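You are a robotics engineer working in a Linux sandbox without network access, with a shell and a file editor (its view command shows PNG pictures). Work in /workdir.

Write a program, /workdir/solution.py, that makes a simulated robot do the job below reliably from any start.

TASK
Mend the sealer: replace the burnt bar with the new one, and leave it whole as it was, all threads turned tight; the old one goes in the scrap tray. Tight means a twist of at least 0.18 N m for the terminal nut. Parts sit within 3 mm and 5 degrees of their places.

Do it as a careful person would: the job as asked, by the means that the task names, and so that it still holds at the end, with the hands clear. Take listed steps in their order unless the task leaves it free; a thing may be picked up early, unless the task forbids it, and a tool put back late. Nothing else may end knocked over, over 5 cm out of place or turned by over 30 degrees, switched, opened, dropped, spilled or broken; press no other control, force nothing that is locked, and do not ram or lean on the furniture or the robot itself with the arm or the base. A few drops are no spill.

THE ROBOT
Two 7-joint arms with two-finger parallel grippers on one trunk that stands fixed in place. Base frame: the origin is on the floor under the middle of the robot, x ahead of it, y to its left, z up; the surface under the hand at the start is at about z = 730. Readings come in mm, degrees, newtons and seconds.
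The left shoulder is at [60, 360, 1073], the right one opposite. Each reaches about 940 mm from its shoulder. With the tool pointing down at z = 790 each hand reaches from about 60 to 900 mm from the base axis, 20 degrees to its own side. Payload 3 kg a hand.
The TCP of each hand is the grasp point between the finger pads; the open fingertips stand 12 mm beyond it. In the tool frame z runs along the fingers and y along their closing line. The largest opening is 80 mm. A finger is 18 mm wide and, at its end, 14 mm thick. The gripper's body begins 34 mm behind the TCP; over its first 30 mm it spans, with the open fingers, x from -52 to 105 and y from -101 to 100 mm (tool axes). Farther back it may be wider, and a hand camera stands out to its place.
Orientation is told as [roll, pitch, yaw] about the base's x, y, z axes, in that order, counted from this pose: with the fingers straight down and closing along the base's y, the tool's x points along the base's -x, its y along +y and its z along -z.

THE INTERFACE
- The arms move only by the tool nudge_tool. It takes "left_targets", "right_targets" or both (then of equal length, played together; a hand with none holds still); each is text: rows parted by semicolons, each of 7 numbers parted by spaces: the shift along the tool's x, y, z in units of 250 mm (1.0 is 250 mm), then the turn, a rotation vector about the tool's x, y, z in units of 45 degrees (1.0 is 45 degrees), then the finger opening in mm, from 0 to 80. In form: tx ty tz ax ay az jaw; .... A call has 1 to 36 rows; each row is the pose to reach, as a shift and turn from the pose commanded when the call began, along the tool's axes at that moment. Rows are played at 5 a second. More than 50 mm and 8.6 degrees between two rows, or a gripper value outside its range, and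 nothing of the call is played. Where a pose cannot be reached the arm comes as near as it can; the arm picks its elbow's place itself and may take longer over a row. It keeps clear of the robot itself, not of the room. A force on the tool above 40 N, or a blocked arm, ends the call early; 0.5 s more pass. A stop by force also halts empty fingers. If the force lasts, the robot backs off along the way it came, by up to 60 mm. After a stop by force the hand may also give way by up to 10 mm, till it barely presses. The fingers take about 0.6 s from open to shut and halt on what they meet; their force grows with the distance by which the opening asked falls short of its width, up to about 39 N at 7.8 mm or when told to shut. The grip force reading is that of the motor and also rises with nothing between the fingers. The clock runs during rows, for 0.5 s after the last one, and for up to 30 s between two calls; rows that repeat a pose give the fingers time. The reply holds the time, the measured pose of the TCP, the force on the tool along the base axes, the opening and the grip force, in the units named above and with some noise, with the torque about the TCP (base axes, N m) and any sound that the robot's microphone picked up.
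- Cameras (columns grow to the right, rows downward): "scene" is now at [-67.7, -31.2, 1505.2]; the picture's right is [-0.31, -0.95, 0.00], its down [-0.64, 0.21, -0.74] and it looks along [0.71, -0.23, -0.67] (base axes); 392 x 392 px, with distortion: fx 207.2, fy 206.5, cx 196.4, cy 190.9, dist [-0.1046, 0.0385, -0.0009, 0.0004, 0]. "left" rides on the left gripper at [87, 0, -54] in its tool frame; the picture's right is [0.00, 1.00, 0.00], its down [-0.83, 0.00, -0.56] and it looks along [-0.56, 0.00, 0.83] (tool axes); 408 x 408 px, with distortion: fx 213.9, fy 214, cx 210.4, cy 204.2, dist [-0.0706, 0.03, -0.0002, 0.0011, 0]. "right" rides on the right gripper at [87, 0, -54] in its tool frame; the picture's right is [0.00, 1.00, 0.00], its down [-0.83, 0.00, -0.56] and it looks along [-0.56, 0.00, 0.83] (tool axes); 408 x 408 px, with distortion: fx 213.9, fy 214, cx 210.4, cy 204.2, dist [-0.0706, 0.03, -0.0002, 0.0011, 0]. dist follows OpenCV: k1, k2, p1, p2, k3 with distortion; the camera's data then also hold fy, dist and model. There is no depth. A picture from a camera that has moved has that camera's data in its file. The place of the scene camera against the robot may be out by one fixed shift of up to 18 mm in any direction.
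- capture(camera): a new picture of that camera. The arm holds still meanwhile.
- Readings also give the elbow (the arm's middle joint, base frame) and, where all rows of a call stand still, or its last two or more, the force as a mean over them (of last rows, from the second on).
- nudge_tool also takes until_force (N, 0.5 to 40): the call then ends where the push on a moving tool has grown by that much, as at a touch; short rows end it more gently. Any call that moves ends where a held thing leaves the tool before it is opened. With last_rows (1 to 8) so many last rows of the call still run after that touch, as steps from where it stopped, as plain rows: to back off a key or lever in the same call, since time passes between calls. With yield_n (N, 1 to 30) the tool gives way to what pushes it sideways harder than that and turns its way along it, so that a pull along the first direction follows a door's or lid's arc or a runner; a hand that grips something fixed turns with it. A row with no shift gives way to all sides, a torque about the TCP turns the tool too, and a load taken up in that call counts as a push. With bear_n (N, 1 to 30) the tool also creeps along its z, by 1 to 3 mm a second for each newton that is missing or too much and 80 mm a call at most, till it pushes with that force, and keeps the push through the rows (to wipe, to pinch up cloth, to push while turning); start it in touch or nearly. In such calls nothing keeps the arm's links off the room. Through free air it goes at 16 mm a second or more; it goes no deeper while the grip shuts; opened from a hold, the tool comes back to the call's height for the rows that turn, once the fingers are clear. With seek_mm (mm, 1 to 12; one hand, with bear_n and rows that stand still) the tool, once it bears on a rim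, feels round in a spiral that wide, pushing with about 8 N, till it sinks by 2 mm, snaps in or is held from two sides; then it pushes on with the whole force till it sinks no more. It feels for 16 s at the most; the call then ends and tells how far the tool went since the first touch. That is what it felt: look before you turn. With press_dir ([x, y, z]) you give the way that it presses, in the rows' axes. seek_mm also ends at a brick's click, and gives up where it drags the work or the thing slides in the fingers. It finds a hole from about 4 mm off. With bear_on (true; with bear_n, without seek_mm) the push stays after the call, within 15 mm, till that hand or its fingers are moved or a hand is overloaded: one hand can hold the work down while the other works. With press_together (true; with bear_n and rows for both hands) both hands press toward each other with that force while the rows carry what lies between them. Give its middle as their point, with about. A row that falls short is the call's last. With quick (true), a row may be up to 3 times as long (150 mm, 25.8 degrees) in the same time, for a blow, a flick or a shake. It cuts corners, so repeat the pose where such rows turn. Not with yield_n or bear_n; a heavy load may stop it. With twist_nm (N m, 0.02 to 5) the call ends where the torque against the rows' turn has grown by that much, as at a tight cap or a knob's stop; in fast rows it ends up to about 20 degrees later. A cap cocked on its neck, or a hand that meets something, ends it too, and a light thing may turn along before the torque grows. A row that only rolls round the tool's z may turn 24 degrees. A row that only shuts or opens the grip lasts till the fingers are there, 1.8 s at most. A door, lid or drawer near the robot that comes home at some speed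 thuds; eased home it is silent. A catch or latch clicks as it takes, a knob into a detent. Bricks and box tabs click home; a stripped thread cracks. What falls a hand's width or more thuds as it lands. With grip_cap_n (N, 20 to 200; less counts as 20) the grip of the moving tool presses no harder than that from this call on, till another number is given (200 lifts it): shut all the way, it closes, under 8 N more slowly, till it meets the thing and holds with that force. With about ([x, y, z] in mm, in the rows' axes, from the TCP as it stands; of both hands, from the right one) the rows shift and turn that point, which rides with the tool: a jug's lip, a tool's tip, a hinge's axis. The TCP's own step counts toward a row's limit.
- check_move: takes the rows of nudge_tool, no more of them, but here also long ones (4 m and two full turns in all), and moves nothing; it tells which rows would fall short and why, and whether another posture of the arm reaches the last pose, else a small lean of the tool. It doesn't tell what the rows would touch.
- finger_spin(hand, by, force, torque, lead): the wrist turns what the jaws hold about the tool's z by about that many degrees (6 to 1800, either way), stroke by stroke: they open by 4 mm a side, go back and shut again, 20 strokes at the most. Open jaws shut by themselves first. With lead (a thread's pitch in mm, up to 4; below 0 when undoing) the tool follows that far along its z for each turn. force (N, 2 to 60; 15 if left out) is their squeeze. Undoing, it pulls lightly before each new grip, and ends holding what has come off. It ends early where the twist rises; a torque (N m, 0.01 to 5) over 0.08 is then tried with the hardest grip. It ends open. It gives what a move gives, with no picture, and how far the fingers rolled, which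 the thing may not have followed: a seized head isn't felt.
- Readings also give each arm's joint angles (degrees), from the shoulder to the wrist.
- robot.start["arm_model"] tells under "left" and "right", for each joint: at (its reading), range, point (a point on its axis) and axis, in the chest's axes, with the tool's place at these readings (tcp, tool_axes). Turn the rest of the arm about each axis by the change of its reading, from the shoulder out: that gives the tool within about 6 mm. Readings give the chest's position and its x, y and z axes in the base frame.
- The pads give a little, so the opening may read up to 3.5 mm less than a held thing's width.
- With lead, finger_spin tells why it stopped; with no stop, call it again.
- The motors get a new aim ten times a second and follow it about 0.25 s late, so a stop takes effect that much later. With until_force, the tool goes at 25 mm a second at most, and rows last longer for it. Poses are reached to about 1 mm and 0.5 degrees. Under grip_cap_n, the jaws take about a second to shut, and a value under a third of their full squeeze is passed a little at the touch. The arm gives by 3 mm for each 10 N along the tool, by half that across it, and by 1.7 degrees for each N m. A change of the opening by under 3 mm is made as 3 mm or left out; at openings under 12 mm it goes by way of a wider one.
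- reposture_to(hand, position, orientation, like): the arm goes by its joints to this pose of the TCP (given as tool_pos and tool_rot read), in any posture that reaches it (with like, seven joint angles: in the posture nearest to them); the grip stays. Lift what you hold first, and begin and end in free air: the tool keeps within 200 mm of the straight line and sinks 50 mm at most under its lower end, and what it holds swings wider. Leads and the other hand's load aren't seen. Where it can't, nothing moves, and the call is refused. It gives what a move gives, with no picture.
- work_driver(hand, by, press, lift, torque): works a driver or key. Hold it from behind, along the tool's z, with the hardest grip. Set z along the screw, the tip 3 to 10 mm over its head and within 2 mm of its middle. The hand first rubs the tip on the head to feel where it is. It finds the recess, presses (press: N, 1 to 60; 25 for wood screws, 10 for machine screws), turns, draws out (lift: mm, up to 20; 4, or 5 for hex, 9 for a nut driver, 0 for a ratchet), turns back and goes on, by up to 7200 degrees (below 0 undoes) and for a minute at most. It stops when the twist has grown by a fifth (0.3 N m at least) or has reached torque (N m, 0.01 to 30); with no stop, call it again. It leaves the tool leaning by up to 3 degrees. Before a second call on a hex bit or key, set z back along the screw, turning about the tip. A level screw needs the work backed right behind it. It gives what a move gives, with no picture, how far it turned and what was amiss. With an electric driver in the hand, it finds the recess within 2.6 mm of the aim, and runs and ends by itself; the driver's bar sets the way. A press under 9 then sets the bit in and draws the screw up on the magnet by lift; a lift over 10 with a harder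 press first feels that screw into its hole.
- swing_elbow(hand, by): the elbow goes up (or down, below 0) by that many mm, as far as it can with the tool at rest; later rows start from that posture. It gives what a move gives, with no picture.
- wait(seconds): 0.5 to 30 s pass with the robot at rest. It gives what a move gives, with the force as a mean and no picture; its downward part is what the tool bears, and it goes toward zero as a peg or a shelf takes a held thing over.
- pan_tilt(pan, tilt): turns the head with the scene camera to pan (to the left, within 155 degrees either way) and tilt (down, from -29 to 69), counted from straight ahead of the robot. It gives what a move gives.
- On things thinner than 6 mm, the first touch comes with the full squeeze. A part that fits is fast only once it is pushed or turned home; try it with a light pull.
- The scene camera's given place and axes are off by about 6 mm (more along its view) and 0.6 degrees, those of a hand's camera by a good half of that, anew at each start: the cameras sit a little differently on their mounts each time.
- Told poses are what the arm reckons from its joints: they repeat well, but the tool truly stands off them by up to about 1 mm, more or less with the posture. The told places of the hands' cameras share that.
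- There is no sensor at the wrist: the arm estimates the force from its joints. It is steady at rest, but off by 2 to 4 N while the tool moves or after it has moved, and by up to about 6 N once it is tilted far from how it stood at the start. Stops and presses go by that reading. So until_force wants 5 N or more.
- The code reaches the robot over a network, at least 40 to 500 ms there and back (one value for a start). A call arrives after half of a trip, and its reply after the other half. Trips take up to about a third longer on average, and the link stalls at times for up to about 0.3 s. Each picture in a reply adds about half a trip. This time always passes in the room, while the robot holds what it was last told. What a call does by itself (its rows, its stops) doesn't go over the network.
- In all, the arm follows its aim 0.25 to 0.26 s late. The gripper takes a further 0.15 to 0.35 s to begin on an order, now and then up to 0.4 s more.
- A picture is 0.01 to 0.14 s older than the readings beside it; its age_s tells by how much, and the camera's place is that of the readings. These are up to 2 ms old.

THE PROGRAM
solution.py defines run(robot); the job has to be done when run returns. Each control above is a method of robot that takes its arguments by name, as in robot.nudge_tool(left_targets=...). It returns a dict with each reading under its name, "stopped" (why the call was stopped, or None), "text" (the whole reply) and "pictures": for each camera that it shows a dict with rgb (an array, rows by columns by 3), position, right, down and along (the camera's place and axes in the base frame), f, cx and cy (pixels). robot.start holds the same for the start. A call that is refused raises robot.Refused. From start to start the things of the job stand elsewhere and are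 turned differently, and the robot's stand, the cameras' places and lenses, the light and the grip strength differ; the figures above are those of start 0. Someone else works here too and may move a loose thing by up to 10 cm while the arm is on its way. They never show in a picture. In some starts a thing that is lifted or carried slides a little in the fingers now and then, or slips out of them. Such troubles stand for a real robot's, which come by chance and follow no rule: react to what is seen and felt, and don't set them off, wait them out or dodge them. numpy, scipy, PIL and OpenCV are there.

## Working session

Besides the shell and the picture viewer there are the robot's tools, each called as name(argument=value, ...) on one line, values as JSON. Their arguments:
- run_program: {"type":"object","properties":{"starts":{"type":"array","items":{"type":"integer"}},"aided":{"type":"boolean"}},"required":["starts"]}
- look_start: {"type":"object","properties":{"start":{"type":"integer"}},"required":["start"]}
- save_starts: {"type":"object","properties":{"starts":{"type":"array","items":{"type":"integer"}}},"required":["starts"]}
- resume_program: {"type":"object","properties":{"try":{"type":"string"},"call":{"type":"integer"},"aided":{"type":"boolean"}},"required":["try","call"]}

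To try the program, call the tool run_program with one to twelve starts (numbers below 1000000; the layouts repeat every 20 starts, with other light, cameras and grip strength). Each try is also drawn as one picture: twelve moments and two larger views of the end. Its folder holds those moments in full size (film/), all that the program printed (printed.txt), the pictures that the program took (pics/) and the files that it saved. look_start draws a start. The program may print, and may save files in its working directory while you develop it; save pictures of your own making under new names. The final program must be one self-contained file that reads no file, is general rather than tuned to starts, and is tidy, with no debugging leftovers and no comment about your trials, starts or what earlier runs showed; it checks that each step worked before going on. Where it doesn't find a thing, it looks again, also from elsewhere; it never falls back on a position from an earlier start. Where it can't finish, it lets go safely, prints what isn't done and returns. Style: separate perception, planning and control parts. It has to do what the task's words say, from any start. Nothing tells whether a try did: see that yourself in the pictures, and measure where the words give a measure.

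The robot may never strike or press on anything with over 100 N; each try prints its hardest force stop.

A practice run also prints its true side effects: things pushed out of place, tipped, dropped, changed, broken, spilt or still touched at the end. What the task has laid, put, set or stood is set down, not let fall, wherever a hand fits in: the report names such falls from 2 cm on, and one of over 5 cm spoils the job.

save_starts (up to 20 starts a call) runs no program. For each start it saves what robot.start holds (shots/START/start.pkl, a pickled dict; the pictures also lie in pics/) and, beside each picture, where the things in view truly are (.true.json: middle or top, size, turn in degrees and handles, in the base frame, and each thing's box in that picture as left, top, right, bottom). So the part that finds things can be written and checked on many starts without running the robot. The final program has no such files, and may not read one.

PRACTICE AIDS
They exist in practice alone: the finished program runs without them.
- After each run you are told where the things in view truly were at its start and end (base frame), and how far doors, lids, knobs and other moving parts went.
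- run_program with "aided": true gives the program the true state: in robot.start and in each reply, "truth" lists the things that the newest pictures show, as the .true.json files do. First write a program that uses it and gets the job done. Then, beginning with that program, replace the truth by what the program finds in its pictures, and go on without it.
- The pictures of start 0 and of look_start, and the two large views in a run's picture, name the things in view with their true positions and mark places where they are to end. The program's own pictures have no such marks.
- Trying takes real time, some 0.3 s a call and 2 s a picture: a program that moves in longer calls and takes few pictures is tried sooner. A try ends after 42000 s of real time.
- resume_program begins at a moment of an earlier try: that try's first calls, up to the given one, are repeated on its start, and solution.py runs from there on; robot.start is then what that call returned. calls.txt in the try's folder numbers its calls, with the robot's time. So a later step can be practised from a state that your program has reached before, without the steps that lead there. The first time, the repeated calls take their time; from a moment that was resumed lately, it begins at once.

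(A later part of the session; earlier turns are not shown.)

```bash
cd /workdir && grep -v '#dbg$' src/e_ctrl.py
```

```text
# ============================================================================ control

TWIST_STEP = 5.0
# In N m: the rise of the twist that ends the turning, and the least by which it must fall on letting go.
FIRM_TWIST, PROVEN_TWIST = 0.32, 0.24
DRAG_PRESS = 8.0
REST_POSES = {'left': hand_at([420, 330, 1080], 0), 'right': hand_at([440, -250, 1040], 0)}


class Arm:
    """One arm: its readings, and moves to poses given in the base frame."""

    def __init__(self, robot, side):
        self.robot, self.side, self.reply = robot, side, robot.start
        self.aim, self.opening = self.pose, 80.0
        self.load = self.in_hand = None

    def read(self, name):
        return self.reply[f'{self.side}_{name}']

    @property
    def pose(self):
        roll, pitch, yaw = self.read('tool_rot')
        return hand_at(self.read('tool_pos'), yaw, roll, pitch)

    @property
    def width(self):
        return self.read('width')

    @property
    def twist(self):
        return self.read('ft_torque')[2]

    def note(self, reply):
        self.reply = reply
        if self.load and (self.width < 5 or 'left the tool' in (reply['stopped'] or '')):
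            name, self.load = self.load, None
            raise Slip(name, self.pose @ self.in_hand)
        if 'out of reach' in reply['text']:
            raise Setback('the arm fell short of a pose')

    def _targets(self, rows):
        steps = [(self.aim.inverse() @ pose, opening) for pose, opening in rows]
        numbers = [(*step.place / 250, *turn_vector(step.axes) / 45, opening) for step, opening in steps]
        return {f'{self.side}_targets': '; '.join(' '.join(f'{value:.5f}' for value in row) for row in numbers)}

    def play(self, rows, **options):
        """Play rows of (tool pose, opening). Tells whether they ran to their end."""
        for first in range(0, len(rows), 36):
            part = rows[first:first + 36]
            self.reply = reply = self.robot.nudge_tool(**self._targets(part), **options)
            self._follow([self.aim] + [pose for pose, _ in part], reply['stopped'])
            self.opening = part[-1][1]
            self.note(reply)
            if reply['stopped']:
                return False
        return True

    def _follow(self, path, stopped):
        """Keep track of the commanded pose. After a stop it lies on the path, as far as the tool got."""
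        def gap(pose):
            step = pose.inverse() @ now
            return np.concatenate([step.place, turn_vector(step.axes)])
        now = self.pose
        self.aim = path[-1]
        if stopped:
            self.aim = min((pose for a, b in zip(path, path[1:]) for pose in [a] + line(a, b, 0.2, 0.5)),
                           key=lambda pose: np.linalg.norm(gap(pose)))
        error = gap(self.aim)
        if np.linalg.norm(error[:3]) > 4 or np.linalg.norm(error[3:]) > 2.5:
            self.aim = now
        elif not stopped and np.linalg.norm(self.read('force')) < 4:
            self.aim = self.aim.varied(0.4 * error)

    def reaches(self, goal):
        """Whether the arm can follow the straight way to a pose."""
        rows = [(pose, self.opening) for pose in line(self.aim, goal, 100, 30)]
        return 'fall short' not in self.robot.check_move(**self._targets(rows))['text']

    def move(self, *corners, opening=None, step=12.0, **options):
        """Go straight from corner to corner, pausing at each. Tells whether the tool got there."""
        opening = self.opening if opening is None else opening
        poses = [pose for a, b in zip((self.aim,) + corners, corners) for pose in line(a, b, step, 8.0) + [b]]
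        return self.play([(pose, opening) for pose in poses[:-1]], **options)

    def feel(self, goal, step=4.0, force=8.0):
        """Go to a pose slowly. Tells whether a touch ended the move."""
        return not self.move(goal, step=step, until_force=force)

    def approach(self, goal, tolerance=0.3):
        """Go to a pose slowly, touching nothing, and trim until the measured place agrees with it."""
        if self.feel(goal):
            raise Setback('the hand touched something where it expected room')
        for _ in range(4):
            if apart(self.pose.place, goal.place) > tolerance:
                self.move(goal)

    @property
    def wound_up(self):
        """Whether the shoulder or the forearm has rolled far from how it stood at the start."""
        change = np.subtract(self.read('joint angles'), self.robot.start[f'{self.side}_joint angles'])
        return abs(change[[0, 2, 4]]).max() > 110

    def reposture(self, pose):
        """Go by the joints to a pose in free air, in a posture like the one at the start."""
        yaw, roll, pitch = hand_angles(pose)
        self.note(self.robot.reposture_to(hand=self.side, position=pose.place.tolist(), orientation=[roll, pitch, yaw],
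                                          like=list(self.robot.start[f'{self.side}_joint angles'])))
        self.aim = pose

    def set_opening(self, opening):
        self.load = None
        self.play([(self.aim, opening)] * 2)

    def grip(self, name, frame, width):
        """Shut the fingers on a part of that width, which is thought to stand at a frame."""
        self.set_opening(0.0)
        if not width - 3.5 < self.width < width + 1.3:
            raise Setback(f'the fingers missed the {name}')
        self.load, self.in_hand = name, self.pose.inverse() @ frame

    def strokes(self, centre, yaws, count, feed):
        """Turn a nut by gripping, swinging from one yaw to the other, opening and swinging back."""
        rows, now = [], self.aim
        for k in range(count):
            ready = hand_at(centre + k * feed * UP, yaws[0])
            rows += [(now, 35.0)] + [(pose, 35.0) for pose in line(Pose(ready.place, now.axes), ready, 1, 23)]
            now = hand_at(ready.place + feed * UP, yaws[1])
            rows += [(ready, 0.0)] + [(pose, 0.0) for pose in line(ready, now, 1, 23)]
        self.load = None
        if not self.play(rows):
            raise Setback('the hand was stopped while it turned a nut')

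    def tighten(self, centre, yaws, most):
        """Turn a nut in small steps till the twist, read at rest, is firm, and let go. Tells whether it got so."""
        twists = []
        while len(twists) * TWIST_STEP < most:
            self.strokes(centre, (yaws[0], yaws[0]), 1, 0.0)
            for yaw in np.arange(yaws[0] - TWIST_STEP, yaws[1], -TWIST_STEP):
                self.play([(hand_at(centre, yaw), 0.0)])
                twists.append(self.twist)
                if len(twists) > 3 and np.mean(twists[-3:]) > min(np.median(twists[:-3]), 0.2) + FIRM_TWIST:
                    self.set_opening(NUT_OPENING)
                    if np.mean(twists[-2:]) - self.twist > PROVEN_TWIST:
                        return True
                    break
        self.set_opening(NUT_OPENING)
        return False


class Hand:
    """An arm with its camera, moving among the things on the bench."""

    def __init__(self, robot, bench, side):
        self.robot, self.bench, self.arm = robot, bench, Arm(robot, side)
        self.correction, self.mounts = NO_CHANGE, []

    def _load_points(self):
        return self.arm.in_hand.to_outer(SHAPES[self.arm.load])

    def travel(self, goal, opening=None):
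        """Go to a pose by a free way. Empty fingers take the given opening."""
        arm, bench = self.arm, self.bench
        if opening is not None and not arm.load:
            arm.opening = opening
        points = [hand_points(max(arm.width, arm.opening))] + ([self._load_points()] if arm.load else [])
        way = bench.route(arm.aim, goal, np.vstack(points), 12.0) or bench.route(arm.aim, goal, np.vstack(points), 5.0)
        if way is None:
            raise Setback('there is no free way for the hand')
        high = min(arm.aim.place[2], goal.place[2]) > bench.table + 240
        if not arm.move(*way, step=25.0 if high else 12.0):
            raise Setback('the hand met something on its way')

    def look(self, stand=None, opening=None):
        """A view from the hand's camera, taken where it is or after going to a stand."""
        if stand is not None:
            self.travel(stand, opening)
        picture = self.robot.capture(camera=self.arm.side)['pictures'][self.arm.side]
        told = camera_pose(picture)
        self.mounts.append(self.arm.pose.inverse() @ told)
        view = View(picture, self.correction, told @ mean_pose(self.mounts).inverse(), self.arm.width)
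        if self.bench.sealer:
            view.hide(self.bench.sealer.to_outer(BED_SHAPE), ('white', 'dull'))
        return view

    def look_past_load(self, stand):
        view = self.look(stand, 80.0)
        if self.arm.load:
            view.hide(view.tool.to_outer(self._load_points() * [1, 1.25, 1]))
        return view

    def unwind(self):
        """If the arm has wound up, take the hand up into free air and straighten the arm there."""
        arm, rest = self.arm, REST_POSES[self.arm.side]
        if arm.wound_up:
            with contextlib.suppress(Setback):
                self.travel(rest)
            with contextlib.suppress(self.robot.Refused):
                if arm.aim.place[2] > self.bench.table + 200:
                    arm.reposture(rest)

    def draw_back(self):
        """Come out of whatever the hand is in."""
        arm = self.arm
        if not arm.load:
            arm.set_opening(min(arm.width + 8, 80.0))
        with contextlib.suppress(Setback):
            arm.feel(arm.aim.raised(25) if arm.load else arm.aim.backed(25), force=12.0)
        self.unwind()

    def take(self, name, grip):
        """Grip a loose part and lift it clear."""
        arm, bench = self.arm, self.bench
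        self.travel(grip.tool.backed(28), grip.opening)
        arm.approach(grip.tool, 0.6)
        arm.grip(name, bench.loose[name], grip.width)
        if name not in NUTS and arm.in_hand.axes[0, 0] > 0:
            arm.in_hand = arm.in_hand.turned([0, 0, 180])
        del bench.loose[name]
        start = arm.aim
        clear = (rise for rise in range(12, 90, 4) if bench.room([start.raised(rise)], self._load_points()) > 4)
        rise = next(clear, 12)
        if arm.feel(start.raised(rise), step=3.0, force=10.0):
            bench.loose[name] = start @ arm.in_hand
            arm.feel(start, step=2.0)
            arm.set_opening(grip.opening)
            raise Setback(f'the {name} is caught')

    def drag(self, name):
        """Pull a hemmed-in part toward the open with the fingertips pressed on its top."""
        arm, bench = self.arm, self.bench
        tool, moves = next((drag for drag in bench.drags(name) if arm.reaches(drag[0])), (None, None))
        if tool is None:
            raise Setback(f'the hand has no room at the {name}')
        self.travel(tool.raised(25), DRAG_OPENINGS[name])
        if not arm.feel(tool.raised(-6), step=1.5, force=6.0):
            raise Setback(f'the {name} was not felt where it was seen')
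        tool = arm.aim
        arm.play([(move @ tool, arm.opening) for move in [NO_CHANGE] * 3 + moves], bear_n=DRAG_PRESS)
        bench.loose[name] = moves[-1] @ bench.loose[name]
        arm.move(arm.aim.raised(25))

    def set_down(self, tool, opening, above):
        """Lower the held part from so far above a pose till it rests, let go and draw back."""
        arm = self.arm
        self.travel(tool.raised(above))
        arm.feel(tool.raised(-5), step=1.0, force=6.0)
        self.bench.loose[arm.load] = arm.pose @ arm.in_hand
        arm.set_opening(opening)
        arm.move(arm.aim.backed(16), arm.aim.backed(16).raised(14))

    def park(self):
        """Set the held part down on the open table."""
        arm = self.arm
        opening = arm.width + (17 if arm.load in NUTS else 14)
        tool = next(filter(arm.reaches, self.bench.parkings(arm.load, arm.in_hand, opening, arm.aim.place)), None)
        if tool is None:
            raise Setback(f'there is no free place for the {arm.load}')
        self.set_down(tool, opening, 16 + 0.25 * abs(arm.in_hand.place[0]))
```

```bash
cd /workdir && grep -n "optimize" src/*.py dev/*.py | head; grep -n -A22 "^def ring_outline" src/*.py; grep -n "ring_outline" src/*.py
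```

```text
src/a_head.py:15:from scipy import ndimage, optimize
src/b_perc.py:160:def ring_outline(eye):
src/b_perc.py-161-    outward = circle(2, count=36)
src/b_perc.py-162-    return outward * RING_RADIUS, outward
src/b_perc.py-163-
src/b_perc.py-164-
src/b_perc.py-165-def box_outline(length, width, depth=0.0, corner=2.0):
src/b_perc.py-166-    """The silhouette of a box whose top is centred on the origin, seen from `eye`."""
src/b_perc.py-167-    def outline(eye):
src/b_perc.py-168-        points, outward = [], []
src/b_perc.py-169-        for axis, half, span, count in ((0, length / 2, width, 12), (1, width / 2, length, 40)):
src/b_perc.py-170-            for out in (np.eye(3)[axis], -np.eye(3)[axis]):
src/b_perc.py-171-                run = np.linspace(corner - span / 2, span / 2 - corner, count)[:, None] * np.cross(UP, out)
src/b_perc.py-172-                points.append(out * half + run - UP * depth * (eye @ out > half))
src/b_perc.py-173-                outward.append(np.tile(out, (count, 1)))
src/b_perc.py-174-        return np.vstack(points), np.vstack(outward)
src/b_perc.py-175-    return outline
src/b_perc.py-176-
src/b_perc.py-177-
src/b_perc.py-178-class Edges:
src/b_perc.py-179-    """Where a colour map falls most steeply near each point of an outline."""
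src/b_perc.py-180-
src/b_perc.py-181-    def __init__(self, view, name, outline, pose, reach):
src/b_perc.py-182-        points, outward = outline(pose.to_inner(view.camera.place))
src/b_perc.py:160:def ring_outline(eye):
src/c_find.py:9:    pose, shares = fit_outline([view], 'warm', ring_outline, upright(centre), [5, 5, height_slack, 0, 0, 0])
src/c_find.py:18:            return Edges(view, 'warm', ring_outline, upright(centre), 3)
```

```bash
cd /workdir && cat src/b_perc.py | grep -v '#dbg$'
```

```text
# ============================================================================ perception

# Pixels by which a colour may spread over its edge.
BLEED = 0.4


def white_balanced(rgb):
    """The picture as floats, scaled so that its commonest tint (the table's) is grey."""
    image = rgb.astype(np.float32)
    pixels = cv2.GaussianBlur(image, (0, 0), 1.5)[::4, ::4].reshape(-1, 3) + 4
    pixels = pixels[(pixels.min(1) > 20) & (pixels.max(1) < 250)]
    tints, grey = np.log(pixels / pixels[:, 1:2]), np.zeros(3)
    for spread in (0.5, 0.35, 0.25, 0.2):
        near = np.linalg.norm(tints - grey, axis=1) < spread
        if near.sum() > 50:
            grey = np.median(tints[near], axis=0)
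    return image / np.exp(grey).astype(np.float32)


def camera_pose(picture):
    axes = np.array([picture['right'], picture['down'], picture['along']], float).T
    return Pose(picture['position'], Rotation.from_matrix(axes).as_matrix())


def ramp(values, low, high):
    return np.clip((values - low) / (high - low), 0, 1)


def colour_maps(rgb):
    """Colour differences, whose steps mark edges, and each pixel's likeness (0 to 1) to the things."""
    colour = white_balanced(rgb)
    warm = colour[..., 0] - colour[..., 2]
    logs = np.log(cv2.GaussianBlur(colour, (0, 0), 0.8) + 4)
    red, yellow, blue = logs[..., 0] - logs[..., 1], logs[..., 1] - logs[..., 2], logs[..., 2] - logs[..., 0]
    light = logs.mean(2) - np.median(logs.mean(2))
    burnt = ramp(light, -0.4, -0.9) * ramp(red, 0.02, 0.14) * ramp(red, 0.65, 0.45)
    brass = ramp(yellow, 0.3, 0.8) * ramp(red, 0.8, 0.55)
    pale = 40 * np.minimum(logs[..., 0], logs[..., 1] + 0.2)
    sealer, tray = ramp(blue, 0.3, 0.7), ramp(red, 0.5, 0.9)
    dark, plain = np.median(logs.max(2)) - logs.max(2) + brass, 1.001 - np.maximum(sealer, tray)
    wood = ramp(red, 0.12, 0.22) * ramp(red, 0.6, 0.45) * ramp(yellow, 0.15, 0.3) * ramp(light, -0.8, -0.5)
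    dull = 6 * np.clip(red, -0.06, 0.16) * ramp(red, 0.6, 0.4) * ramp(blue, 0.5, 0.2) * (1 - wood)
    beside = cv2.GaussianBlur(dark * plain, (0, 0), 8) / cv2.GaussianBlur(plain, (0, 0), 8)
    tape = ramp(yellow, 0.15, 0.35) * ramp(yellow - red, 0.04, 0.14)
    return {'warm': warm, 'tan': np.maximum(warm, 0), 'unblue': np.minimum(warm, 0), 'red': colour[..., 0],
            'ruddy': colour[..., 0] - colour[..., 1], 'sooty': 60 * burnt, 'pale': 2 * pale,
            'rusty': 30 * cv2.GaussianBlur(dull, (0, 0), 1), 'dark': plain * dark + (1 - plain) * (beside - 0.2),
            'brass': brass, 'sealer': sealer, 'tray': tray, 'tape': tape, 'burnt': burnt * (1 - tape), 'dull': dull,
            'wood': wood * ramp(yellow - red, 0.2, 0.1), 'clear': np.ones_like(light),
            'white': ramp(pale - cv2.medianBlur(pale.astype(np.uint8), 81), 4, 12)}


class View:
    """A picture, its colour maps, and the camera that took it."""

    def __init__(self, picture, correction=NO_CHANGE, tool=None, opening=80.0):
        self.told = camera_pose(picture)
        self.camera = self.told @ correction
        self.tool = tool
        self.focal = np.array([picture['f'], picture.get('fy', picture['f'])], float)
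        self.centre = np.array([picture['cx'], picture['cy']], float)
        self.distortion = np.array(picture.get('dist', np.zeros(5)), float)
        self.maps = colour_maps(np.asarray(picture['rgb']))
        if tool is not None:
            gap = opening / 2
            for side in (-1, 1):
                self.hide(tool.to_outer([(x, side * y, z) for x in (-12, 12) for y, z in
                                         ((gap, 14), (gap + 17, 14), (gap, -14), (gap + 5, -40), (gap + 45, -40))]))
            self.maps['clear'][int(self.project(tool.to_outer([[30.0, 0.0, -34.0]]))[0, 1]):] = 0

    def hide(self, points, names=('clear',)):
        """Take no notice, at all or in some of the maps, of what a body round these points covers."""
        ahead = points[unit(self.camera.to_inner(points))[:, 2] > 0.37]
        for name in names if len(ahead) else ():
            cv2.fillConvexPoly(self.maps[name], cv2.convexHull(self.project(ahead).astype(np.int32)), 0)

    def project(self, points, camera=None):
        local = (camera or self.camera).to_inner(points)
        x, y = np.moveaxis(np.clip(local[..., :2] / np.maximum(local[..., 2:], 1e-3), -2.5, 2.5), -1, 0)
        k1, k2, p1, p2, k3 = self.distortion
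        r2 = x * x + y * y
        radial = 1 + r2 * (k1 + r2 * (k2 + r2 * k3))
        bent = np.stack([x * radial + 2 * p1 * x * y + p2 * (r2 + 2 * x * x),
                         y * radial + 2 * p2 * x * y + p1 * (r2 + 2 * y * y)], -1)
        return bent * self.focal + self.centre

    def pick(self, name, pixels):
        pixels = np.asarray(pixels, float)
        return ndimage.map_coordinates(self.maps[name], [pixels[..., 1], pixels[..., 0]], order=1)

    def shows(self, pixels):
        return self.pick('clear', pixels) > 0.99


def mean_map(views, name, points):
    """A map's mean, over the views that show them, at points of the room. Zero where none does."""
    total, count = 0.0, 0
    for view in views:
        pixels = view.project(points)
        shown = view.shows(pixels)
        total, count = total + shown * view.pick(name, pixels), count + shown
    return total / np.maximum(count, 1)


class TopView:
    """One map of several views, as it falls on the level plane at height z."""

    def __init__(self, views, name, z, around, reach, cell):
        steps = np.arange(-reach, reach + cell / 2, cell)
        self.cell = cell
        self.points = np.stack(np.meshgrid(around[0] + steps, around[1] + steps, [z], indexing='ij'), -1)[:, :, 0]
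        self.values = mean_map(views, name, self.points).astype(np.float32)

    def offsets(self, reach):
        steps = np.arange(-int(reach / self.cell), int(reach / self.cell) + 1) * self.cell
        return np.meshgrid(steps, steps, indexing='ij')

    def cover(self, eye, points, reach=27.0):
        """The stencil of a convex body that stands at the middle of the plane, as seen from the eye."""
        middle, half = self.points.mean((0, 1)), int(reach / self.cell)
        flat = eye + (points - eye) * (middle[2] - eye[2]) / (points[:, 2:] - eye[2])
        corners = np.round(16 * ((flat - middle)[:, 1::-1] / self.cell + half)).astype(np.int32)
        return cv2.fillConvexPoly(np.zeros((2 * half + 1,) * 2, np.uint8), cv2.convexHull(corners), 1, shift=4) > 0

    def weighed(self, stencil):
        return cv2.filter2D(self.values, -1, stencil.astype(np.float32), borderType=cv2.BORDER_CONSTANT)

    def response(self, inside, outside):
        """Mean of the values under one stencil less their mean under another."""
        return self.weighed(inside / inside.sum() - outside / outside.sum())

    def peaks(self, score, spacing, least):
        """The cells of a score's peaks, highest first."""
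        cells = np.argwhere((score == ndimage.maximum_filter(score, int(spacing / self.cell))) & (score > least))
        return sorted(map(tuple, cells), key=lambda cell: -score[cell])

    def boxes(self, length, width, yaws, margin, least, sign=1):
        """Scores and poses of the boxes that stand out from their surroundings, clearest first."""
        x, y = self.offsets(length / 2 + width / 2 + margin)
        scores = []
        for c, s in zip(np.cos(np.radians(yaws)), np.sin(np.radians(yaws))):
            beyond = np.maximum(abs(x * c + y * s) - length / 2, abs(y * c - x * s) - width / 2)
            scores.append(sign * self.response(beyond <= 0, (beyond > 0) & (beyond < margin)))
        score, which = np.max(scores, 0), np.argmax(scores, 0)
        return [(score[cell], upright(self.points[cell], yaws[which[cell]]))
                for cell in self.peaks(score, 50, least)]

    def best_box(self, *shape, least, sign=1):
        return next((pose for _, pose in self.boxes(*shape, least, sign)), None)

    def spots(self, radius, gap, least):
        """Scores and places of the discs that stand out from their surroundings, clearest first."""
        distance = np.hypot(*self.offsets(radius + gap + 5))
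        score = self.response(distance < radius, (distance > radius + gap) & (distance < radius + gap + 5))
        return [(score[cell], self.points[cell]) for cell in self.peaks(score, 2.5 * radius, least)]


def ring_outline(eye):
    outward = circle(2, count=36)
    return outward * RING_RADIUS, outward


def box_outline(length, width, depth=0.0, corner=2.0):
    """The silhouette of a box whose top is centred on the origin, seen from `eye`."""
    def outline(eye):
        points, outward = [], []
        for axis, half, span, count in ((0, length / 2, width, 12), (1, width / 2, length, 40)):
            for out in (np.eye(3)[axis], -np.eye(3)[axis]):
                run = np.linspace(corner - span / 2, span / 2 - corner, count)[:, None] * np.cross(UP, out)
                points.append(out * half + run - UP * depth * (eye @ out > half))
                outward.append(np.tile(out, (count, 1)))
        return np.vstack(points), np.vstack(outward)
    return outline


class Edges:
    """Where a colour map falls most steeply near each point of an outline."""

    def __init__(self, view, name, outline, pose, reach):
        points, outward = outline(pose.to_inner(view.camera.place))
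        pixels = view.project(pose.to_outer(points))
        along = unit(view.project(pose.to_outer(points + 0.2 * np.cross(UP, outward))) - pixels + 1e-9)
        across = along[:, ::-1] * [1, -1]
        scale = ((view.project(pose.to_outer(points + 0.2 * outward)) - pixels) * across).sum(1) / 0.2
        across *= np.sign(scale)[:, None]
        steps = np.arange(-reach - 2, reach + 2.1, 0.5)
        line = pixels[:, None] + steps[:, None] * across[:, None]
        shown = view.shows(line)
        profile = np.mean([view.pick(name, line + k * along[:, None]) for k in (-1, 0, 1)], 0)
        fall = -ndimage.gaussian_filter1d(profile, 2.0, axis=1, order=1, mode='nearest')
        fall = np.where(ndimage.minimum_filter1d(shown, 7, axis=1), fall, -np.inf)[:, 3:-3]
        rows, peak = np.arange(len(points)), 1 + fall[:, 1:-1].argmax(1)
        before, here, after = (fall[rows, peak + k] for k in (-1, 0, 1))
        visible = shown[:, abs(steps) <= 4].all(1)
        found = visible & (here >= before) & (here >= after) & (here > 0.6) & np.isfinite(before + after)
        before, here, after = before[found], here[found], after[found]
        offset = steps[3:-3][peak[found]] + 0.25 * (before - after) / np.minimum(before - 2 * here + after, -1e-6)
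        self.view, self.points, self.across = view, points[found], across[found]
        self.pixels = pixels[found] + offset[:, None] * self.across
        telling = outward[:, :2] ** 2 * abs(scale)[:, None]
        self.telling, self.expected = telling[found], telling[visible].sum(0)

    def misfit(self, pose, bleed=0.0, camera=None):
        """Pixels by which the outline at a pose, widened by the colours' bleed, misses the edges."""
        pixels = self.view.project(pose.to_outer(self.points), camera)
        return ((pixels - self.pixels) * self.across).sum(1) + bleed


def fitting_shares(edges, misfits):
    """How much of an outline's ends, and how much of its sides, lies on its edges."""
    telling = np.vstack([each.telling for each in edges])
    fitting = abs(misfits) < np.maximum(1.2, 0.7 * telling.sum(1))
    return telling[fitting].sum(0) / np.maximum(sum(each.expected for each in edges), 1.5)


def solve(misfit, slack, start=None, noise=0.4):
    """Robust least squares of pixel misfits. `slack` is how far each unknown may be from zero."""
    slack = np.asarray(slack, float)
    values = np.zeros(len(slack)) if start is None else start.copy()
    free = np.flatnonzero(slack)
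    for tolerance in (4.0, 2.0, 1.0, 0.8, 0.8):
        base = misfit(values)
        slopes = np.stack([(misfit(values + 0.01 * np.eye(len(slack))[k]) - base) / 0.01 for k in free], 1)
        weights = 1 / (1 + (base / tolerance) ** 2) / noise ** 2
        normal = slopes.T * weights @ slopes + np.diag(slack[free] ** -2)
        values[free] -= np.linalg.solve(normal, slopes.T * weights @ base + values[free] / slack[free] ** 2)
    return values


def fit_outline(views, name, outline, guess, slack, reaches=(7, 4, 3)):
    """Move a pose till its outline lies on the pictures' edges. Gives it with the shares that fit."""
    change = np.zeros(7)
    for reach in reaches:
        edges = [Edges(view, name, outline, guess.varied(change), reach) for view in views]

        def misfit(values):
            return np.concatenate([each.misfit(guess.varied(values), values[6]) for each in edges])
        change = solve(misfit, [*slack, BLEED], change)
    return guess.varied(change), fitting_shares(edges, misfit(change))
```

```bash
cd /workdir && sed -i 's/^from scipy import ndimage, optimize/from scipy import ndimage/' src/a_head.py && sed -i 's/^def ring_outline(eye):/def ring_outline(_eye):/' src/b_perc.py && dev/build.sh final && cp solution.py dev/final_a.py && python3 -c "import solution"
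```

```text
1844 solution.py
```

run_program(starts=[100,101,102,103,104,105,106,107,108,109])

```text
start 100: the program ran to its end; ended at 998 s after 467 calls; force stops 0; side effects: none; picture: runs/042_start100/film.png
truly, at the start (base frame, mm): new bar middle [533.0, -28.0, 747.0], turned -91.0 degrees; terminal nut middle [688.0, -45.0, 811.0], turned -90.0 degrees; terminal nut middle [688.0, -245.0, 811.0], turned -90.0 degrees; burnt bar middle [688.0, -145.0, 799.0], turned -90.0 degrees; sealer scrap top [542.0, -356.0, 734.0], turned -76.0 degrees; sealer press arm middle [688.0, -348.0, 987.0], turned to 100.0 degrees (shut 0.0, open 100.0); filling funnel middle [708.0, 190.0, 782.0], turned -90.0 degrees; scrap tray middle [542.0, -356.0, 741.0], turned -76.0 degrees; bar rest middle [533.0, -28.0, 736.0], turned -91.0 degrees; funnel rest middle [708.0, 190.0, 745.0], turned -90.0 degrees; bag sealer middle [685.0, -181.0, 788.0], turned -90.0 degrees; sealer leaflet middle [869.0, -147.0, 863.0], turned -87.0 degrees; thumb nut middle [568.0, 220.0, 737.0], turned -90.0 degrees; filling stand base middle [688.0, 350.0, 819.0], turned -90.0 degrees; ring arm middle [553.0, 348.0, 738.0], turned 0.0 degrees
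truly, at the end (base frame, mm): new bar middle [688.0, -145.0, 799.0], turned -90.0 degrees; terminal nut middle [688.0, -45.0, 811.0], turned 2.0 degrees; terminal nut middle [687.0, -245.0, 811.0], turned 12.0 degrees; burnt bar middle [538.0, -356.0, 739.0], turned -76.0 degrees; sealer scrap top [541.0, -357.0, 734.0], turned -76.0 degrees; sealer press arm middle [686.0, -348.0, 987.0], turned to 100.0 degrees (shut 0.0, open 100.0); bag sealer middle [684.0, -181.0, 788.0], turned -90.0 degrees; bar rest middle [533.0, -28.0, 736.0], turned -91.0 degrees; sealer leaflet middle [869.0, -147.0, 863.0], turned -87.0 degrees; scrap tray middle [541.0, -357.0, 741.0], turned -76.0 degrees; ring arm middle [553.0, 348.0, 738.0], turned 0.0 degrees; spacer sleeve middle [633.0, 475.0, 797.0], turned -90.0 degrees; thumb nut middle [568.0, 220.0, 737.0], turned -90.0 degrees; bag spout middle [578.0, 545.0, 763.0], turned -90.0 degrees; filling funnel middle [708.0, 190.0, 782.0], turned -90.0 degrees; filling stand base middle [688.0, 350.0, 819.0], turned -90.0 degrees
truly, parts that move: sealer press arm turns from 0 (shut) to 100 (open) degrees: 100 at the start, 100 to 100 on the way, 100 at the end
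Setback: the outer nut is not where it was.
The sealer is mended.

start 101: the program ran to its end; ended at 1095 s after 461 calls; force stops 0; side effects: none; picture: runs/042_start101/film.png
truly, at the start (base frame, mm): new bar middle [595.0, -58.0, 747.0], turned -92.0 degrees; terminal nut middle [688.0, -45.0, 811.0], turned -90.0 degrees; terminal nut middle [688.0, -245.0, 811.0], turned -90.0 degrees; burnt bar middle [688.0, -145.0, 799.0], turned -90.0 degrees; sealer scrap top [497.0, -307.0, 734.0], turned -95.0 degrees; sealer press arm middle [688.0, -348.0, 987.0], turned to 100.0 degrees (shut 0.0, open 100.0); scrap tray middle [497.0, -307.0, 741.0], turned -95.0 degrees; filling funnel middle [708.0, 190.0, 782.0], turned -90.0 degrees; bar rest middle [595.0, -58.0, 736.0], turned -92.0 degrees; funnel rest middle [708.0, 190.0, 745.0], turned -90.0 degrees; thumb nut middle [568.0, 220.0, 737.0], turned -90.0 degrees; bag sealer middle [685.0, -181.0, 788.0], turned -90.0 degrees; sealer leaflet middle [895.0, -120.0, 863.0], turned -97.0 degrees; filling stand base middle [688.0, 350.0, 819.0], turned -90.0 degrees; ring arm middle [553.0, 348.0, 738.0], turned 0.0 degrees
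truly, at the end (base frame, mm): new bar middle [687.0, -145.0, 799.0], turned -90.0 degrees; terminal nut middle [687.0, -45.0, 811.0], turned 10.0 degrees; terminal nut middle [687.0, -245.0, 811.0], turned 22.0 degrees; burnt bar middle [499.0, -307.0, 739.0], turned -95.0 degrees; sealer scrap top [497.0, -307.0, 734.0], turned -95.0 degrees; sealer press arm middle [688.0, -348.0, 987.0], turned to 100.0 degrees (shut 0.0, open 100.0); bag sealer middle [684.0, -181.0, 788.0], turned -90.0 degrees; bar rest middle [595.0, -58.0, 736.0], turned -92.0 degrees; sealer leaflet middle [895.0, -120.0, 863.0], turned -97.0 degrees; scrap tray middle [497.0, -307.0, 741.0], turned -95.0 degrees; ring arm middle [553.0, 348.0, 738.0], turned 0.0 degrees; spacer sleeve middle [633.0, 475.0, 797.0], turned -90.0 degrees; thumb nut middle [568.0, 220.0, 737.0], turned -90.0 degrees; bag spout middle [578.0, 545.0, 763.0], turned -90.0 degrees; filling funnel middle [708.0, 190.0, 782.0], turned -90.0 degrees; filling stand base middle [688.0, 350.0, 819.0], turned -90.0 degrees
truly, parts that move: sealer press arm turns from 0 (shut) to 100 (open) degrees: 100 at the start, 100 to 100 on the way, 100 at the end
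The sealer is mended.

start 102: the program ran to its end; ended at 908 s after 406 calls; force stops 0; side effects: none; picture: runs/042_start102/film.png
truly, at the start (base frame, mm): new bar middle [568.0, -56.0, 747.0], turned -109.0 degrees; terminal nut middle [688.0, -45.0, 811.0], turned -90.0 degrees; terminal nut middle [688.0, -245.0, 811.0], turned -90.0 degrees; burnt bar middle [688.0, -145.0, 799.0], turned -90.0 degrees; sealer scrap top [530.0, -330.0, 734.0], turned -89.0 degrees; sealer press arm middle [688.0, -348.0, 987.0], turned to 100.0 degrees (shut 0.0, open 100.0); scrap tray middle [530.0, -330.0, 741.0], turned -89.0 degrees; bar rest middle [568.0, -56.0, 736.0], turned -109.0 degrees; thumb nut middle [568.0, 220.0, 737.0], turned -90.0 degrees; bag sealer middle [685.0, -181.0, 788.0], turned -90.0 degrees; filling funnel middle [708.0, 190.0, 782.0], turned -90.0 degrees
truly, at the end (base frame, mm): new bar middle [687.0, -146.0, 799.0], turned -90.0 degrees; terminal nut middle [687.0, -45.0, 811.0], turned 17.0 degrees; terminal nut middle [687.0, -245.0, 811.0], turned 3.0 degrees; burnt bar middle [530.0, -329.0, 739.0], turned -89.0 degrees; sealer scrap top [530.0, -330.0, 734.0], turned -89.0 degrees; sealer press arm middle [688.0, -348.0, 987.0], turned to 100.0 degrees (shut 0.0, open 100.0); bag sealer middle [684.0, -181.0, 788.0], turned -90.0 degrees; bar rest middle [568.0, -56.0, 736.0], turned -109.0 degrees; sealer leaflet middle [866.0, -189.0, 863.0], turned -83.0 degrees; scrap tray middle [530.0, -330.0, 741.0], turned -89.0 degrees; ring arm middle [553.0, 348.0, 738.0], turned 0.0 degrees; spacer sleeve middle [633.0, 475.0, 797.0], turned -90.0 degrees; thumb nut middle [568.0, 220.0, 737.0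], turned -90.0 degrees; bag spout middle [578.0, 545.0, 763.0], turned -90.0 degrees; filling funnel middle [708.0, 190.0, 782.0], turned -90.0 degrees; filling stand base middle [688.0, 350.0, 819.0], turned -90.0 degrees
truly, parts that move: sealer press arm turns from 0 (shut) to 100 (open) degrees: 100 at the start, 100 to 100 on the way, 100 at the end
The sealer is mended.

start 103: the program ran to its end; ended at 958 s after 452 calls; force stops 0; side effects: none; picture: runs/042_start103/film.png
truly, at the start (base frame, mm): new bar middle [507.0, -140.0, 747.0], turned -94.0 degrees; terminal nut middle [638.0, -145.0, 811.0], turned -90.0 degrees; terminal nut middle [638.0, -345.0, 811.0], turned -90.0 degrees; burnt bar middle [638.0, -245.0, 799.0], turned -90.0 degrees; sealer scrap top [492.0, -412.0, 734.0], turned -73.0 degrees; filling funnel middle [658.0, 90.0, 782.0], turned -90.0 degrees; sealer press arm middle [638.0, -448.0, 987.0], turned to 100.0 degrees (shut 0.0, open 100.0); funnel rest middle [658.0, 90.0, 745.0], turned -90.0 degrees; thumb nut middle [518.0, 120.0, 737.0], turned -90.0 degrees; bar rest middle [507.0, -140.0, 736.0], turned -94.0 degrees; filling stand base middle [638.0, 250.0, 819.0], turned -90.0 degrees; ring arm middle [503.0, 248.0, 738.0], turned 0.0 degrees; scrap tray middle [492.0, -412.0, 741.0], turned -73.0 degrees; spacer sleeve middle [583.0, 375.0, 797.0], turned -90.0 degrees; bag sealer middle [635.0, -281.0, 788.0], turned -90.0 degrees; filling stand leaflet middle [877.0, 250.0, 863.0], turned -90.0 degrees
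truly, at the end (base frame, mm): new bar middle [637.0, -245.0, 799.0], turned -90.0 degrees; terminal nut middle [637.0, -145.0, 811.0], turned 2.0 degrees; terminal nut middle [637.0, -345.0, 811.0], turned 59.0 degrees; burnt bar middle [489.0, -411.0, 739.0], turned -73.0 degrees; sealer scrap top [492.0, -412.0, 734.0], turned -73.0 degrees; sealer press arm middle [637.0, -448.0, 987.0], turned to 100.0 degrees (shut 0.0, open 100.0); bag sealer middle [634.0, -281.0, 788.0], turned -90.0 degrees; bar rest middle [508.0, -140.0, 736.0], turned -94.0 degrees; spacer sleeve middle [583.0, 375.0, 797.0], turned -90.0 degrees; scrap tray middle [492.0, -412.0, 741.0], turned -73.0 degrees; bag spout middle [528.0, 445.0, 763.0], turned -90.0 degrees; sealer leaflet middle [859.0, -239.0, 863.0], turned -84.0 degrees; ring arm middle [503.0, 248.0, 738.0], turned 0.0 degrees; filling stand base middle [638.0, 250.0, 819.0], turned -90.0 degrees; thumb nut middle [518.0, 120.0, 737.0], turned -90.0 degrees; filling funnel middle [658.0, 90.0, 782.0], turned -90.0 degrees
truly, parts that move: sealer press arm turns from 0 (shut) to 100 (open) degrees: 100 at the start, 100 to 100 on the way, 100 at the end
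Setback: the inner nut is not where it was.
The sealer is mended.

start 104: the program ran to its end; ended at 1027 s after 486 calls; force stops 0; side effects: none; picture: runs/042_start104/film.png
truly, at the start (base frame, mm): new bar middle [528.0, -97.0, 747.0], turned -89.0 degrees; terminal nut middle [688.0, -95.0, 811.0], turned -90.0 degrees; terminal nut middle [688.0, -295.0, 811.0], turned -90.0 degrees; burnt bar middle [688.0, -195.0, 799.0], turned -90.0 degrees; sealer scrap top [531.0, -404.0, 734.0], turned -73.0 degrees; sealer press arm middle [688.0, -398.0, 987.0], turned to 100.0 degrees (shut 0.0, open 100.0); scrap tray middle [531.0, -404.0, 741.0], turned -73.0 degrees; filling funnel middle [708.0, 140.0, 782.0], turned -90.0 degrees; bar rest middle [528.0, -97.0, 736.0], turned -89.0 degrees; thumb nut middle [568.0, 170.0, 737.0], turned -90.0 degrees; funnel rest middle [708.0, 140.0, 745.0], turned -90.0 degrees; bag sealer middle [685.0, -231.0, 788.0], turned -90.0 degrees; ring arm middle [553.0, 298.0, 738.0], turned 0.0 degrees; filling stand base middle [688.0, 300.0, 819.0], turned -90.0 degrees
truly, at the end (base frame, mm): new bar middle [687.0, -196.0, 799.0], turned -90.0 degrees; terminal nut middle [688.0, -95.0, 811.0], turned 11.0 degrees; terminal nut middle [687.0, -295.0, 811.0], turned 39.0 degrees; burnt bar middle [533.0, -402.0, 739.0], turned -73.0 degrees; sealer scrap top [531.0, -404.0, 734.0], turned -73.0 degrees; sealer press arm middle [687.0, -398.0, 987.0], turned to 100.0 degrees (shut 0.0, open 100.0); bag sealer middle [684.0, -231.0, 788.0], turned -90.0 degrees; bar rest middle [528.0, -97.0, 736.0], turned -89.0 degrees; sealer leaflet middle [902.0, -194.0, 863.0], turned -93.0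 degrees; scrap tray middle [531.0, -404.0, 741.0], turned -73.0 degrees; spacer sleeve middle [633.0, 425.0, 797.0], turned -90.0 degrees; ring arm middle [553.0, 298.0, 738.0], turned 0.0 degrees; bag spout middle [578.0, 495.0, 763.0], turned -90.0 degrees; thumb nut middle [568.0, 170.0, 737.0], turned -90.0 degrees; filling funnel middle [708.0, 140.0, 782.0], turned -90.0 degrees; filling stand base middle [688.0, 300.0, 819.0], turned -90.0 degrees
truly, parts that move: sealer press arm turns from 0 (shut) to 100 (open) degrees: 100 at the start, 100 to 100 on the way, 100 at the end
The sealer is mended.

start 105: the program ran to its end; ended at 998 s after 448 calls; force stops 0; side effects: none; picture: runs/042_start105/film.png
truly, at the start (base frame, mm): new bar middle [477.0, -87.0, 747.0], turned -88.0 degrees; terminal nut middle [688.0, -45.0, 811.0], turned -90.0 degrees; terminal nut middle [688.0, -245.0, 811.0], turned -90.0 degrees; burnt bar middle [688.0, -145.0, 799.0], turned -90.0 degrees; sealer scrap top [561.0, -301.0, 734.0], turned -87.0 degrees; sealer press arm middle [688.0, -348.0, 987.0], turned to 100.0 degrees (shut 0.0, open 100.0); scrap tray middle [561.0, -301.0, 741.0], turned -87.0 degrees; filling funnel middle [708.0, 190.0, 782.0], turned -90.0 degrees; funnel rest middle [708.0, 190.0, 745.0], turned -90.0 degrees; bag sealer middle [685.0, -181.0, 788.0], turned -90.0 degrees; bar rest middle [477.0, -87.0, 736.0], turned -88.0 degrees; thumb nut middle [568.0, 220.0, 737.0], turned -90.0 degrees; sealer leaflet middle [871.0, -281.0, 863.0], turned -87.0 degrees; filling stand base middle [688.0, 350.0, 819.0], turned -90.0 degrees; ring arm middle [553.0, 347.0, 738.0], turned 0.0 degrees
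truly, at the end (base frame, mm): new bar middle [687.0, -144.0, 799.0], turned -90.0 degrees; terminal nut middle [687.0, -45.0, 811.0], turned -4.0 degrees; terminal nut middle [687.0, -245.0, 811.0], turned -2.0 degrees; burnt bar middle [556.0, -303.0, 739.0], turned -87.0 degrees; sealer scrap top [557.0, -301.0, 734.0], turned -87.0 degrees; sealer press arm middle [687.0, -348.0, 987.0], turned to 100.0 degrees (shut 0.0, open 100.0); bag sealer middle [684.0, -181.0, 788.0], turned -90.0 degrees; bar rest middle [477.0, -87.0, 736.0], turned -88.0 degrees; scrap tray middle [557.0, -301.0, 741.0], turned -87.0 degrees; sealer leaflet middle [871.0, -281.0, 863.0], turned -87.0 degrees; ring arm middle [553.0, 347.0, 738.0], turned 0.0 degrees; spacer sleeve middle [633.0, 475.0, 797.0], turned -90.0 degrees; thumb nut middle [568.0, 220.0, 737.0], turned -90.0 degrees; bag spout middle [578.0, 545.0, 763.0], turned -90.0 degrees; filling funnel middle [708.0, 190.0, 782.0], turned -90.0 degrees; filling stand base middle [688.0, 350.0, 819.0], turned -90.0 degrees
truly, parts that move: sealer press arm turns from 0 (shut) to 100 (open) degrees: 100 at the start, 100 to 100 on the way, 100 at the end
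The sealer is mended.

start 106: the program ran to its end; ended at 892 s after 421 calls; force stops 0; side effects: none; picture: runs/042_start106/film.png
truly, at the start (base frame, mm): new bar middle [515.0, -60.0, 747.0], turned -75.0 degrees; terminal nut middle [688.0, -45.0, 811.0], turned -90.0 degrees; terminal nut middle [688.0, -245.0, 811.0], turned -90.0 degrees; burnt bar middle [688.0, -145.0, 799.0], turned -90.0 degrees; sealer scrap top [529.0, -365.0, 734.0], turned -99.0 degrees; sealer press arm middle [688.0, -348.0, 987.0], turned to 100.0 degrees (shut 0.0, open 100.0); filling funnel middle [708.0, 190.0, 782.0], turned -90.0 degrees; scrap tray middle [529.0, -365.0, 741.0], turned -99.0 degrees; funnel rest middle [708.0, 190.0, 745.0], turned -90.0 degrees; bar rest middle [515.0, -60.0, 736.0], turned -75.0 degrees; bag sealer middle [685.0, -181.0, 788.0], turned -90.0 degrees; thumb nut middle [568.0, 220.0, 737.0], turned -90.0 degrees; sealer leaflet middle [917.0, -158.0, 863.0], turned -91.0 degrees
truly, at the end (base frame, mm): new bar middle [689.0, -145.0, 799.0], turned -90.0 degrees; terminal nut middle [689.0, -45.0, 811.0], turned 21.0 degrees; terminal nut middle [688.0, -245.0, 811.0], turned 32.0 degrees; burnt bar middle [531.0, -366.0, 739.0], turned -98.0 degrees; sealer scrap top [529.0, -365.0, 734.0], turned -99.0 degrees; sealer press arm middle [687.0, -348.0, 987.0], turned to 100.0 degrees (shut 0.0, open 100.0); bag sealer middle [685.0, -181.0, 788.0], turned -90.0 degrees; bar rest middle [516.0, -60.0, 736.0], turned -75.0 degrees; sealer leaflet middle [917.0, -158.0, 863.0], turned -91.0 degrees; ring arm middle [553.0, 348.0, 738.0], turned 0.0 degrees; scrap tray middle [529.0, -365.0, 741.0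], turned -99.0 degrees; spacer sleeve middle [633.0, 475.0, 797.0], turned -90.0 degrees; thumb nut middle [568.0, 220.0, 737.0], turned -90.0 degrees; bag spout middle [578.0, 545.0, 763.0], turned -90.0 degrees; filling funnel middle [708.0, 190.0, 782.0], turned -90.0 degrees; filling stand base middle [688.0, 350.0, 819.0], turned -90.0 degrees
truly, parts that move: sealer press arm turns from 0 (shut) to 100 (open) degrees: 100 at the start, 100 to 100 on the way, 100 at the end
The sealer is mended.

start 107: the program ran to its end; ended at 901 s after 430 calls; force stops 0; side effects: none; picture: runs/042_start107/film.png
truly, at the start (base frame, mm): new bar middle [526.0, -67.0, 747.0], turned -122.0 degrees; terminal nut middle [688.0, -45.0, 811.0], turned -90.0 degrees; terminal nut middle [688.0, -245.0, 811.0], turned -90.0 degrees; burnt bar middle [688.0, -145.0, 799.0], turned -90.0 degrees; sealer scrap top [519.0, -356.0, 734.0], turned -103.0 degrees; sealer press arm middle [688.0, -348.0, 987.0], turned to 100.0 degrees (shut 0.0, open 100.0); scrap tray middle [519.0, -356.0, 741.0], turned -103.0 degrees; bar rest middle [526.0, -67.0, 736.0], turned -122.0 degrees; thumb nut middle [568.0, 220.0, 737.0], turned -90.0 degrees; bag sealer middle [685.0, -181.0, 788.0], turned -90.0 degrees; filling funnel middle [708.0, 190.0, 782.0], turned -90.0 degrees; ring arm middle [553.0, 348.0, 738.0], turned 0.0 degrees
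truly, at the end (base frame, mm): new bar middle [687.0, -145.0, 799.0], turned -90.0 degrees; terminal nut middle [686.0, -45.0, 811.0], turned 13.0 degrees; terminal nut middle [687.0, -245.0, 811.0], turned 27.0 degrees; burnt bar middle [519.0, -356.0, 739.0], turned -103.0 degrees; sealer scrap top [519.0, -356.0, 734.0], turned -103.0 degrees; sealer press arm middle [688.0, -348.0, 987.0], turned to 100.0 degrees (shut 0.0, open 100.0); bag sealer middle [684.0, -181.0, 788.0], turned -90.0 degrees; bar rest middle [526.0, -67.0, 736.0], turned -122.0 degrees; sealer leaflet middle [903.0, -138.0, 863.0], turned -83.0 degrees; ring arm middle [553.0, 348.0, 738.0], turned 0.0 degrees; scrap tray middle [519.0, -356.0, 741.0], turned -103.0 degrees; spacer sleeve middle [633.0, 475.0, 797.0], turned -90.0 degrees; thumb nut middle [568.0, 220.0, 737.0], turned -90.0 degrees; bag spout middle [578.0, 545.0, 763.0], turned -90.0 degrees; filling funnel middle [708.0, 190.0, 782.0], turned -90.0 degrees; filling stand base middle [688.0, 350.0, 819.0], turned -90.0 degrees
truly, parts that move: sealer press arm turns from 0 (shut) to 100 (open) degrees: 100 at the start, 100 to 100 on the way, 100 at the end
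The sealer is mended.

start 108: the program ran to its end; ended at 997 s after 393 calls; force stops 0; side effects: none; picture: runs/042_start108/film.png
truly, at the start (base frame, mm): new bar middle [477.0, -137.0, 747.0], turned -86.0 degrees; terminal nut middle [688.0, -45.0, 811.0], turned -90.0 degrees; terminal nut middle [688.0, -245.0, 811.0], turned -90.0 degrees; burnt bar middle [688.0, -145.0, 799.0], turned -90.0 degrees; sealer scrap top [566.0, -352.0, 734.0], turned -93.0 degrees; sealer press arm middle [688.0, -348.0, 987.0], turned to 100.0 degrees (shut 0.0, open 100.0); filling funnel middle [708.0, 190.0, 782.0], turned -90.0 degrees; scrap tray middle [566.0, -352.0, 741.0], turned -93.0 degrees; bar rest middle [477.0, -137.0, 736.0], turned -86.0 degrees; bag sealer middle [685.0, -181.0, 788.0], turned -90.0 degrees; thumb nut middle [568.0, 220.0, 737.0], turned -90.0 degrees; funnel rest middle [708.0, 190.0, 745.0], turned -90.0 degrees; ring arm middle [553.0, 347.0, 738.0], turned 0.0 degrees; filling stand base middle [688.0, 350.0, 819.0], turned -90.0 degrees
truly, at the end (base frame, mm): new bar middle [687.0, -146.0, 799.0], turned -90.0 degrees; terminal nut middle [686.0, -45.0, 811.0], turned 26.0 degrees; terminal nut middle [687.0, -245.0, 811.0], turned 14.0 degrees; burnt bar middle [563.0, -350.0, 739.0], turned -93.0 degrees; sealer scrap top [562.0, -352.0, 734.0], turned -93.0 degrees; sealer press arm middle [687.0, -348.0, 987.0], turned to 100.0 degrees (shut 0.0, open 100.0); bag sealer middle [684.0, -181.0, 788.0], turned -90.0 degrees; bar rest middle [477.0, -137.0, 736.0], turned -86.0 degrees; scrap tray middle [562.0, -352.0, 741.0], turned -93.0 degrees; sealer leaflet middle [904.0, -263.0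, 863.0], turned -95.0 degrees; ring arm middle [553.0, 347.0, 738.0], turned 0.0 degrees; spacer sleeve middle [633.0, 475.0, 797.0], turned -90.0 degrees; thumb nut middle [568.0, 220.0, 737.0], turned -90.0 degrees; bag spout middle [578.0, 545.0, 763.0], turned -90.0 degrees; filling funnel middle [708.0, 190.0, 782.0], turned -90.0 degrees; filling stand base middle [688.0, 350.0, 819.0], turned -90.0 degrees
truly, parts that move: sealer press arm turns from 0 (shut) to 100 (open) degrees: 100 at the start, 100 to 100 on the way, 100 at the end
The sealer is mended.

start 109: the program ran to its end; ended at 932 s after 380 calls; force stops 0; side effects: none; picture: runs/042_start109/film.png
truly, at the start (base frame, mm): new bar middle [459.0, -40.0, 747.0], turned -102.0 degrees; terminal nut middle [638.0, -45.0, 811.0], turned -90.0 degrees; terminal nut middle [638.0, -245.0, 811.0], turned -90.0 degrees; burnt bar middle [638.0, -145.0, 799.0], turned -90.0 degrees; sealer scrap top [475.0, -350.0, 734.0], turned -71.0 degrees; sealer press arm middle [638.0, -348.0, 987.0], turned to 100.0 degrees (shut 0.0, open 100.0); filling funnel middle [658.0, 190.0, 782.0], turned -90.0 degrees; sealer leaflet middle [825.0, -136.0, 863.0], turned -82.0 degrees; bag sealer middle [635.0, -181.0, 788.0], turned -90.0 degrees; funnel rest middle [658.0, 190.0, 745.0], turned -90.0 degrees; bar rest middle [459.0, -40.0, 736.0], turned -102.0 degrees; scrap tray middle [475.0, -350.0, 741.0], turned -71.0 degrees; thumb nut middle [518.0, 220.0, 737.0], turned -90.0 degrees; filling stand base middle [638.0, 350.0, 819.0], turned -90.0 degrees; filling stand leaflet middle [877.0, 350.0, 863.0], turned -90.0 degrees
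truly, at the end (base frame, mm): new bar middle [636.0, -146.0, 799.0], turned -90.0 degrees; terminal nut middle [637.0, -46.0, 811.0], turned 18.0 degrees; terminal nut middle [636.0, -246.0, 811.0], turned 37.0 degrees; burnt bar middle [475.0, -347.0, 739.0], turned -71.0 degrees; sealer scrap top [475.0, -350.0, 734.0], turned -71.0 degrees; sealer press arm middle [636.0, -349.0, 987.0], turned to 100.0 degrees (shut 0.0, open 100.0); bag sealer middle [634.0, -182.0, 788.0], turned -90.0 degrees; bar rest middle [459.0, -40.0, 736.0], turned -102.0 degrees; sealer leaflet middle [825.0, -136.0, 863.0], turned -82.0 degrees; ring arm middle [503.0, 348.0, 738.0], turned 0.0 degrees; spacer sleeve middle [583.0, 475.0, 797.0], turned -90.0 degrees; scrap tray middle [475.0, -350.0, 741.0], turned -71.0 degrees; thumb nut middle [518.0, 220.0, 737.0], turned -90.0 degrees; bag spout middle [528.0, 545.0, 763.0], turned -90.0 degrees; filling funnel middle [658.0, 190.0, 782.0], turned -90.0 degrees; filling stand base middle [638.0, 350.0, 819.0], turned -90.0 degrees
truly, parts that move: sealer press arm turns from 0 (shut) to 100 (open) degrees: 100 at the start, 100 to 100 on the way, 100 at the end
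The sealer is mended.
```

```bash
cd /workdir && ls runs/042_start100 runs/042_start100/film | head -40; tail -12 runs/042_start100/calls.txt | cut -c1-260; python3 - <<'E'
from PIL import Image, ImageDraw
ims=[]
for s in range(100,110):
    im=Image.open(f'/workdir/runs/042_start{s}/film.png').convert('RGB')
    a=im.crop((120,600,520,1000)); b=im.crop((760,600,1160,1000))
    t=Image.new('RGB',(800,400)); t.paste(a,(0,0)); t.paste(b,(400,0)); ImageDraw.Draw(t).text((5,5),str(s),fill='yellow'); ims.append(t)
W=Image.new('RGB',(1600,2000))
for i,t in enumerate(ims): W.paste(t,((i%2)*800,(i//2)*400))
W.save('/workdir/v/a.png')
E
```

```text
runs/042_start100:
calls.txt
film
film.png
pics
printed.txt
solution.py

runs/042_start100/film:
00_0s.png
01_22s.png
02_61s.png
03_108s.png
04_159s.png
05_207s.png
06_311s.png
07_392s.png
08_489s.png
09_616s.png
10_852s.png
11_998s.png
456 980.7 s nudge_tool
457 981.9 s nudge_tool
458 982.1 s capture
459 984.2 s nudge_tool
460 984.4 s capture
461 985.5 s nudge_tool
462 992.8 s nudge_tool
463 992.9 s capture
464 995.7 s nudge_tool
465 995.8 s capture
466 997.7 s nudge_tool
467 997.9 s capture
```

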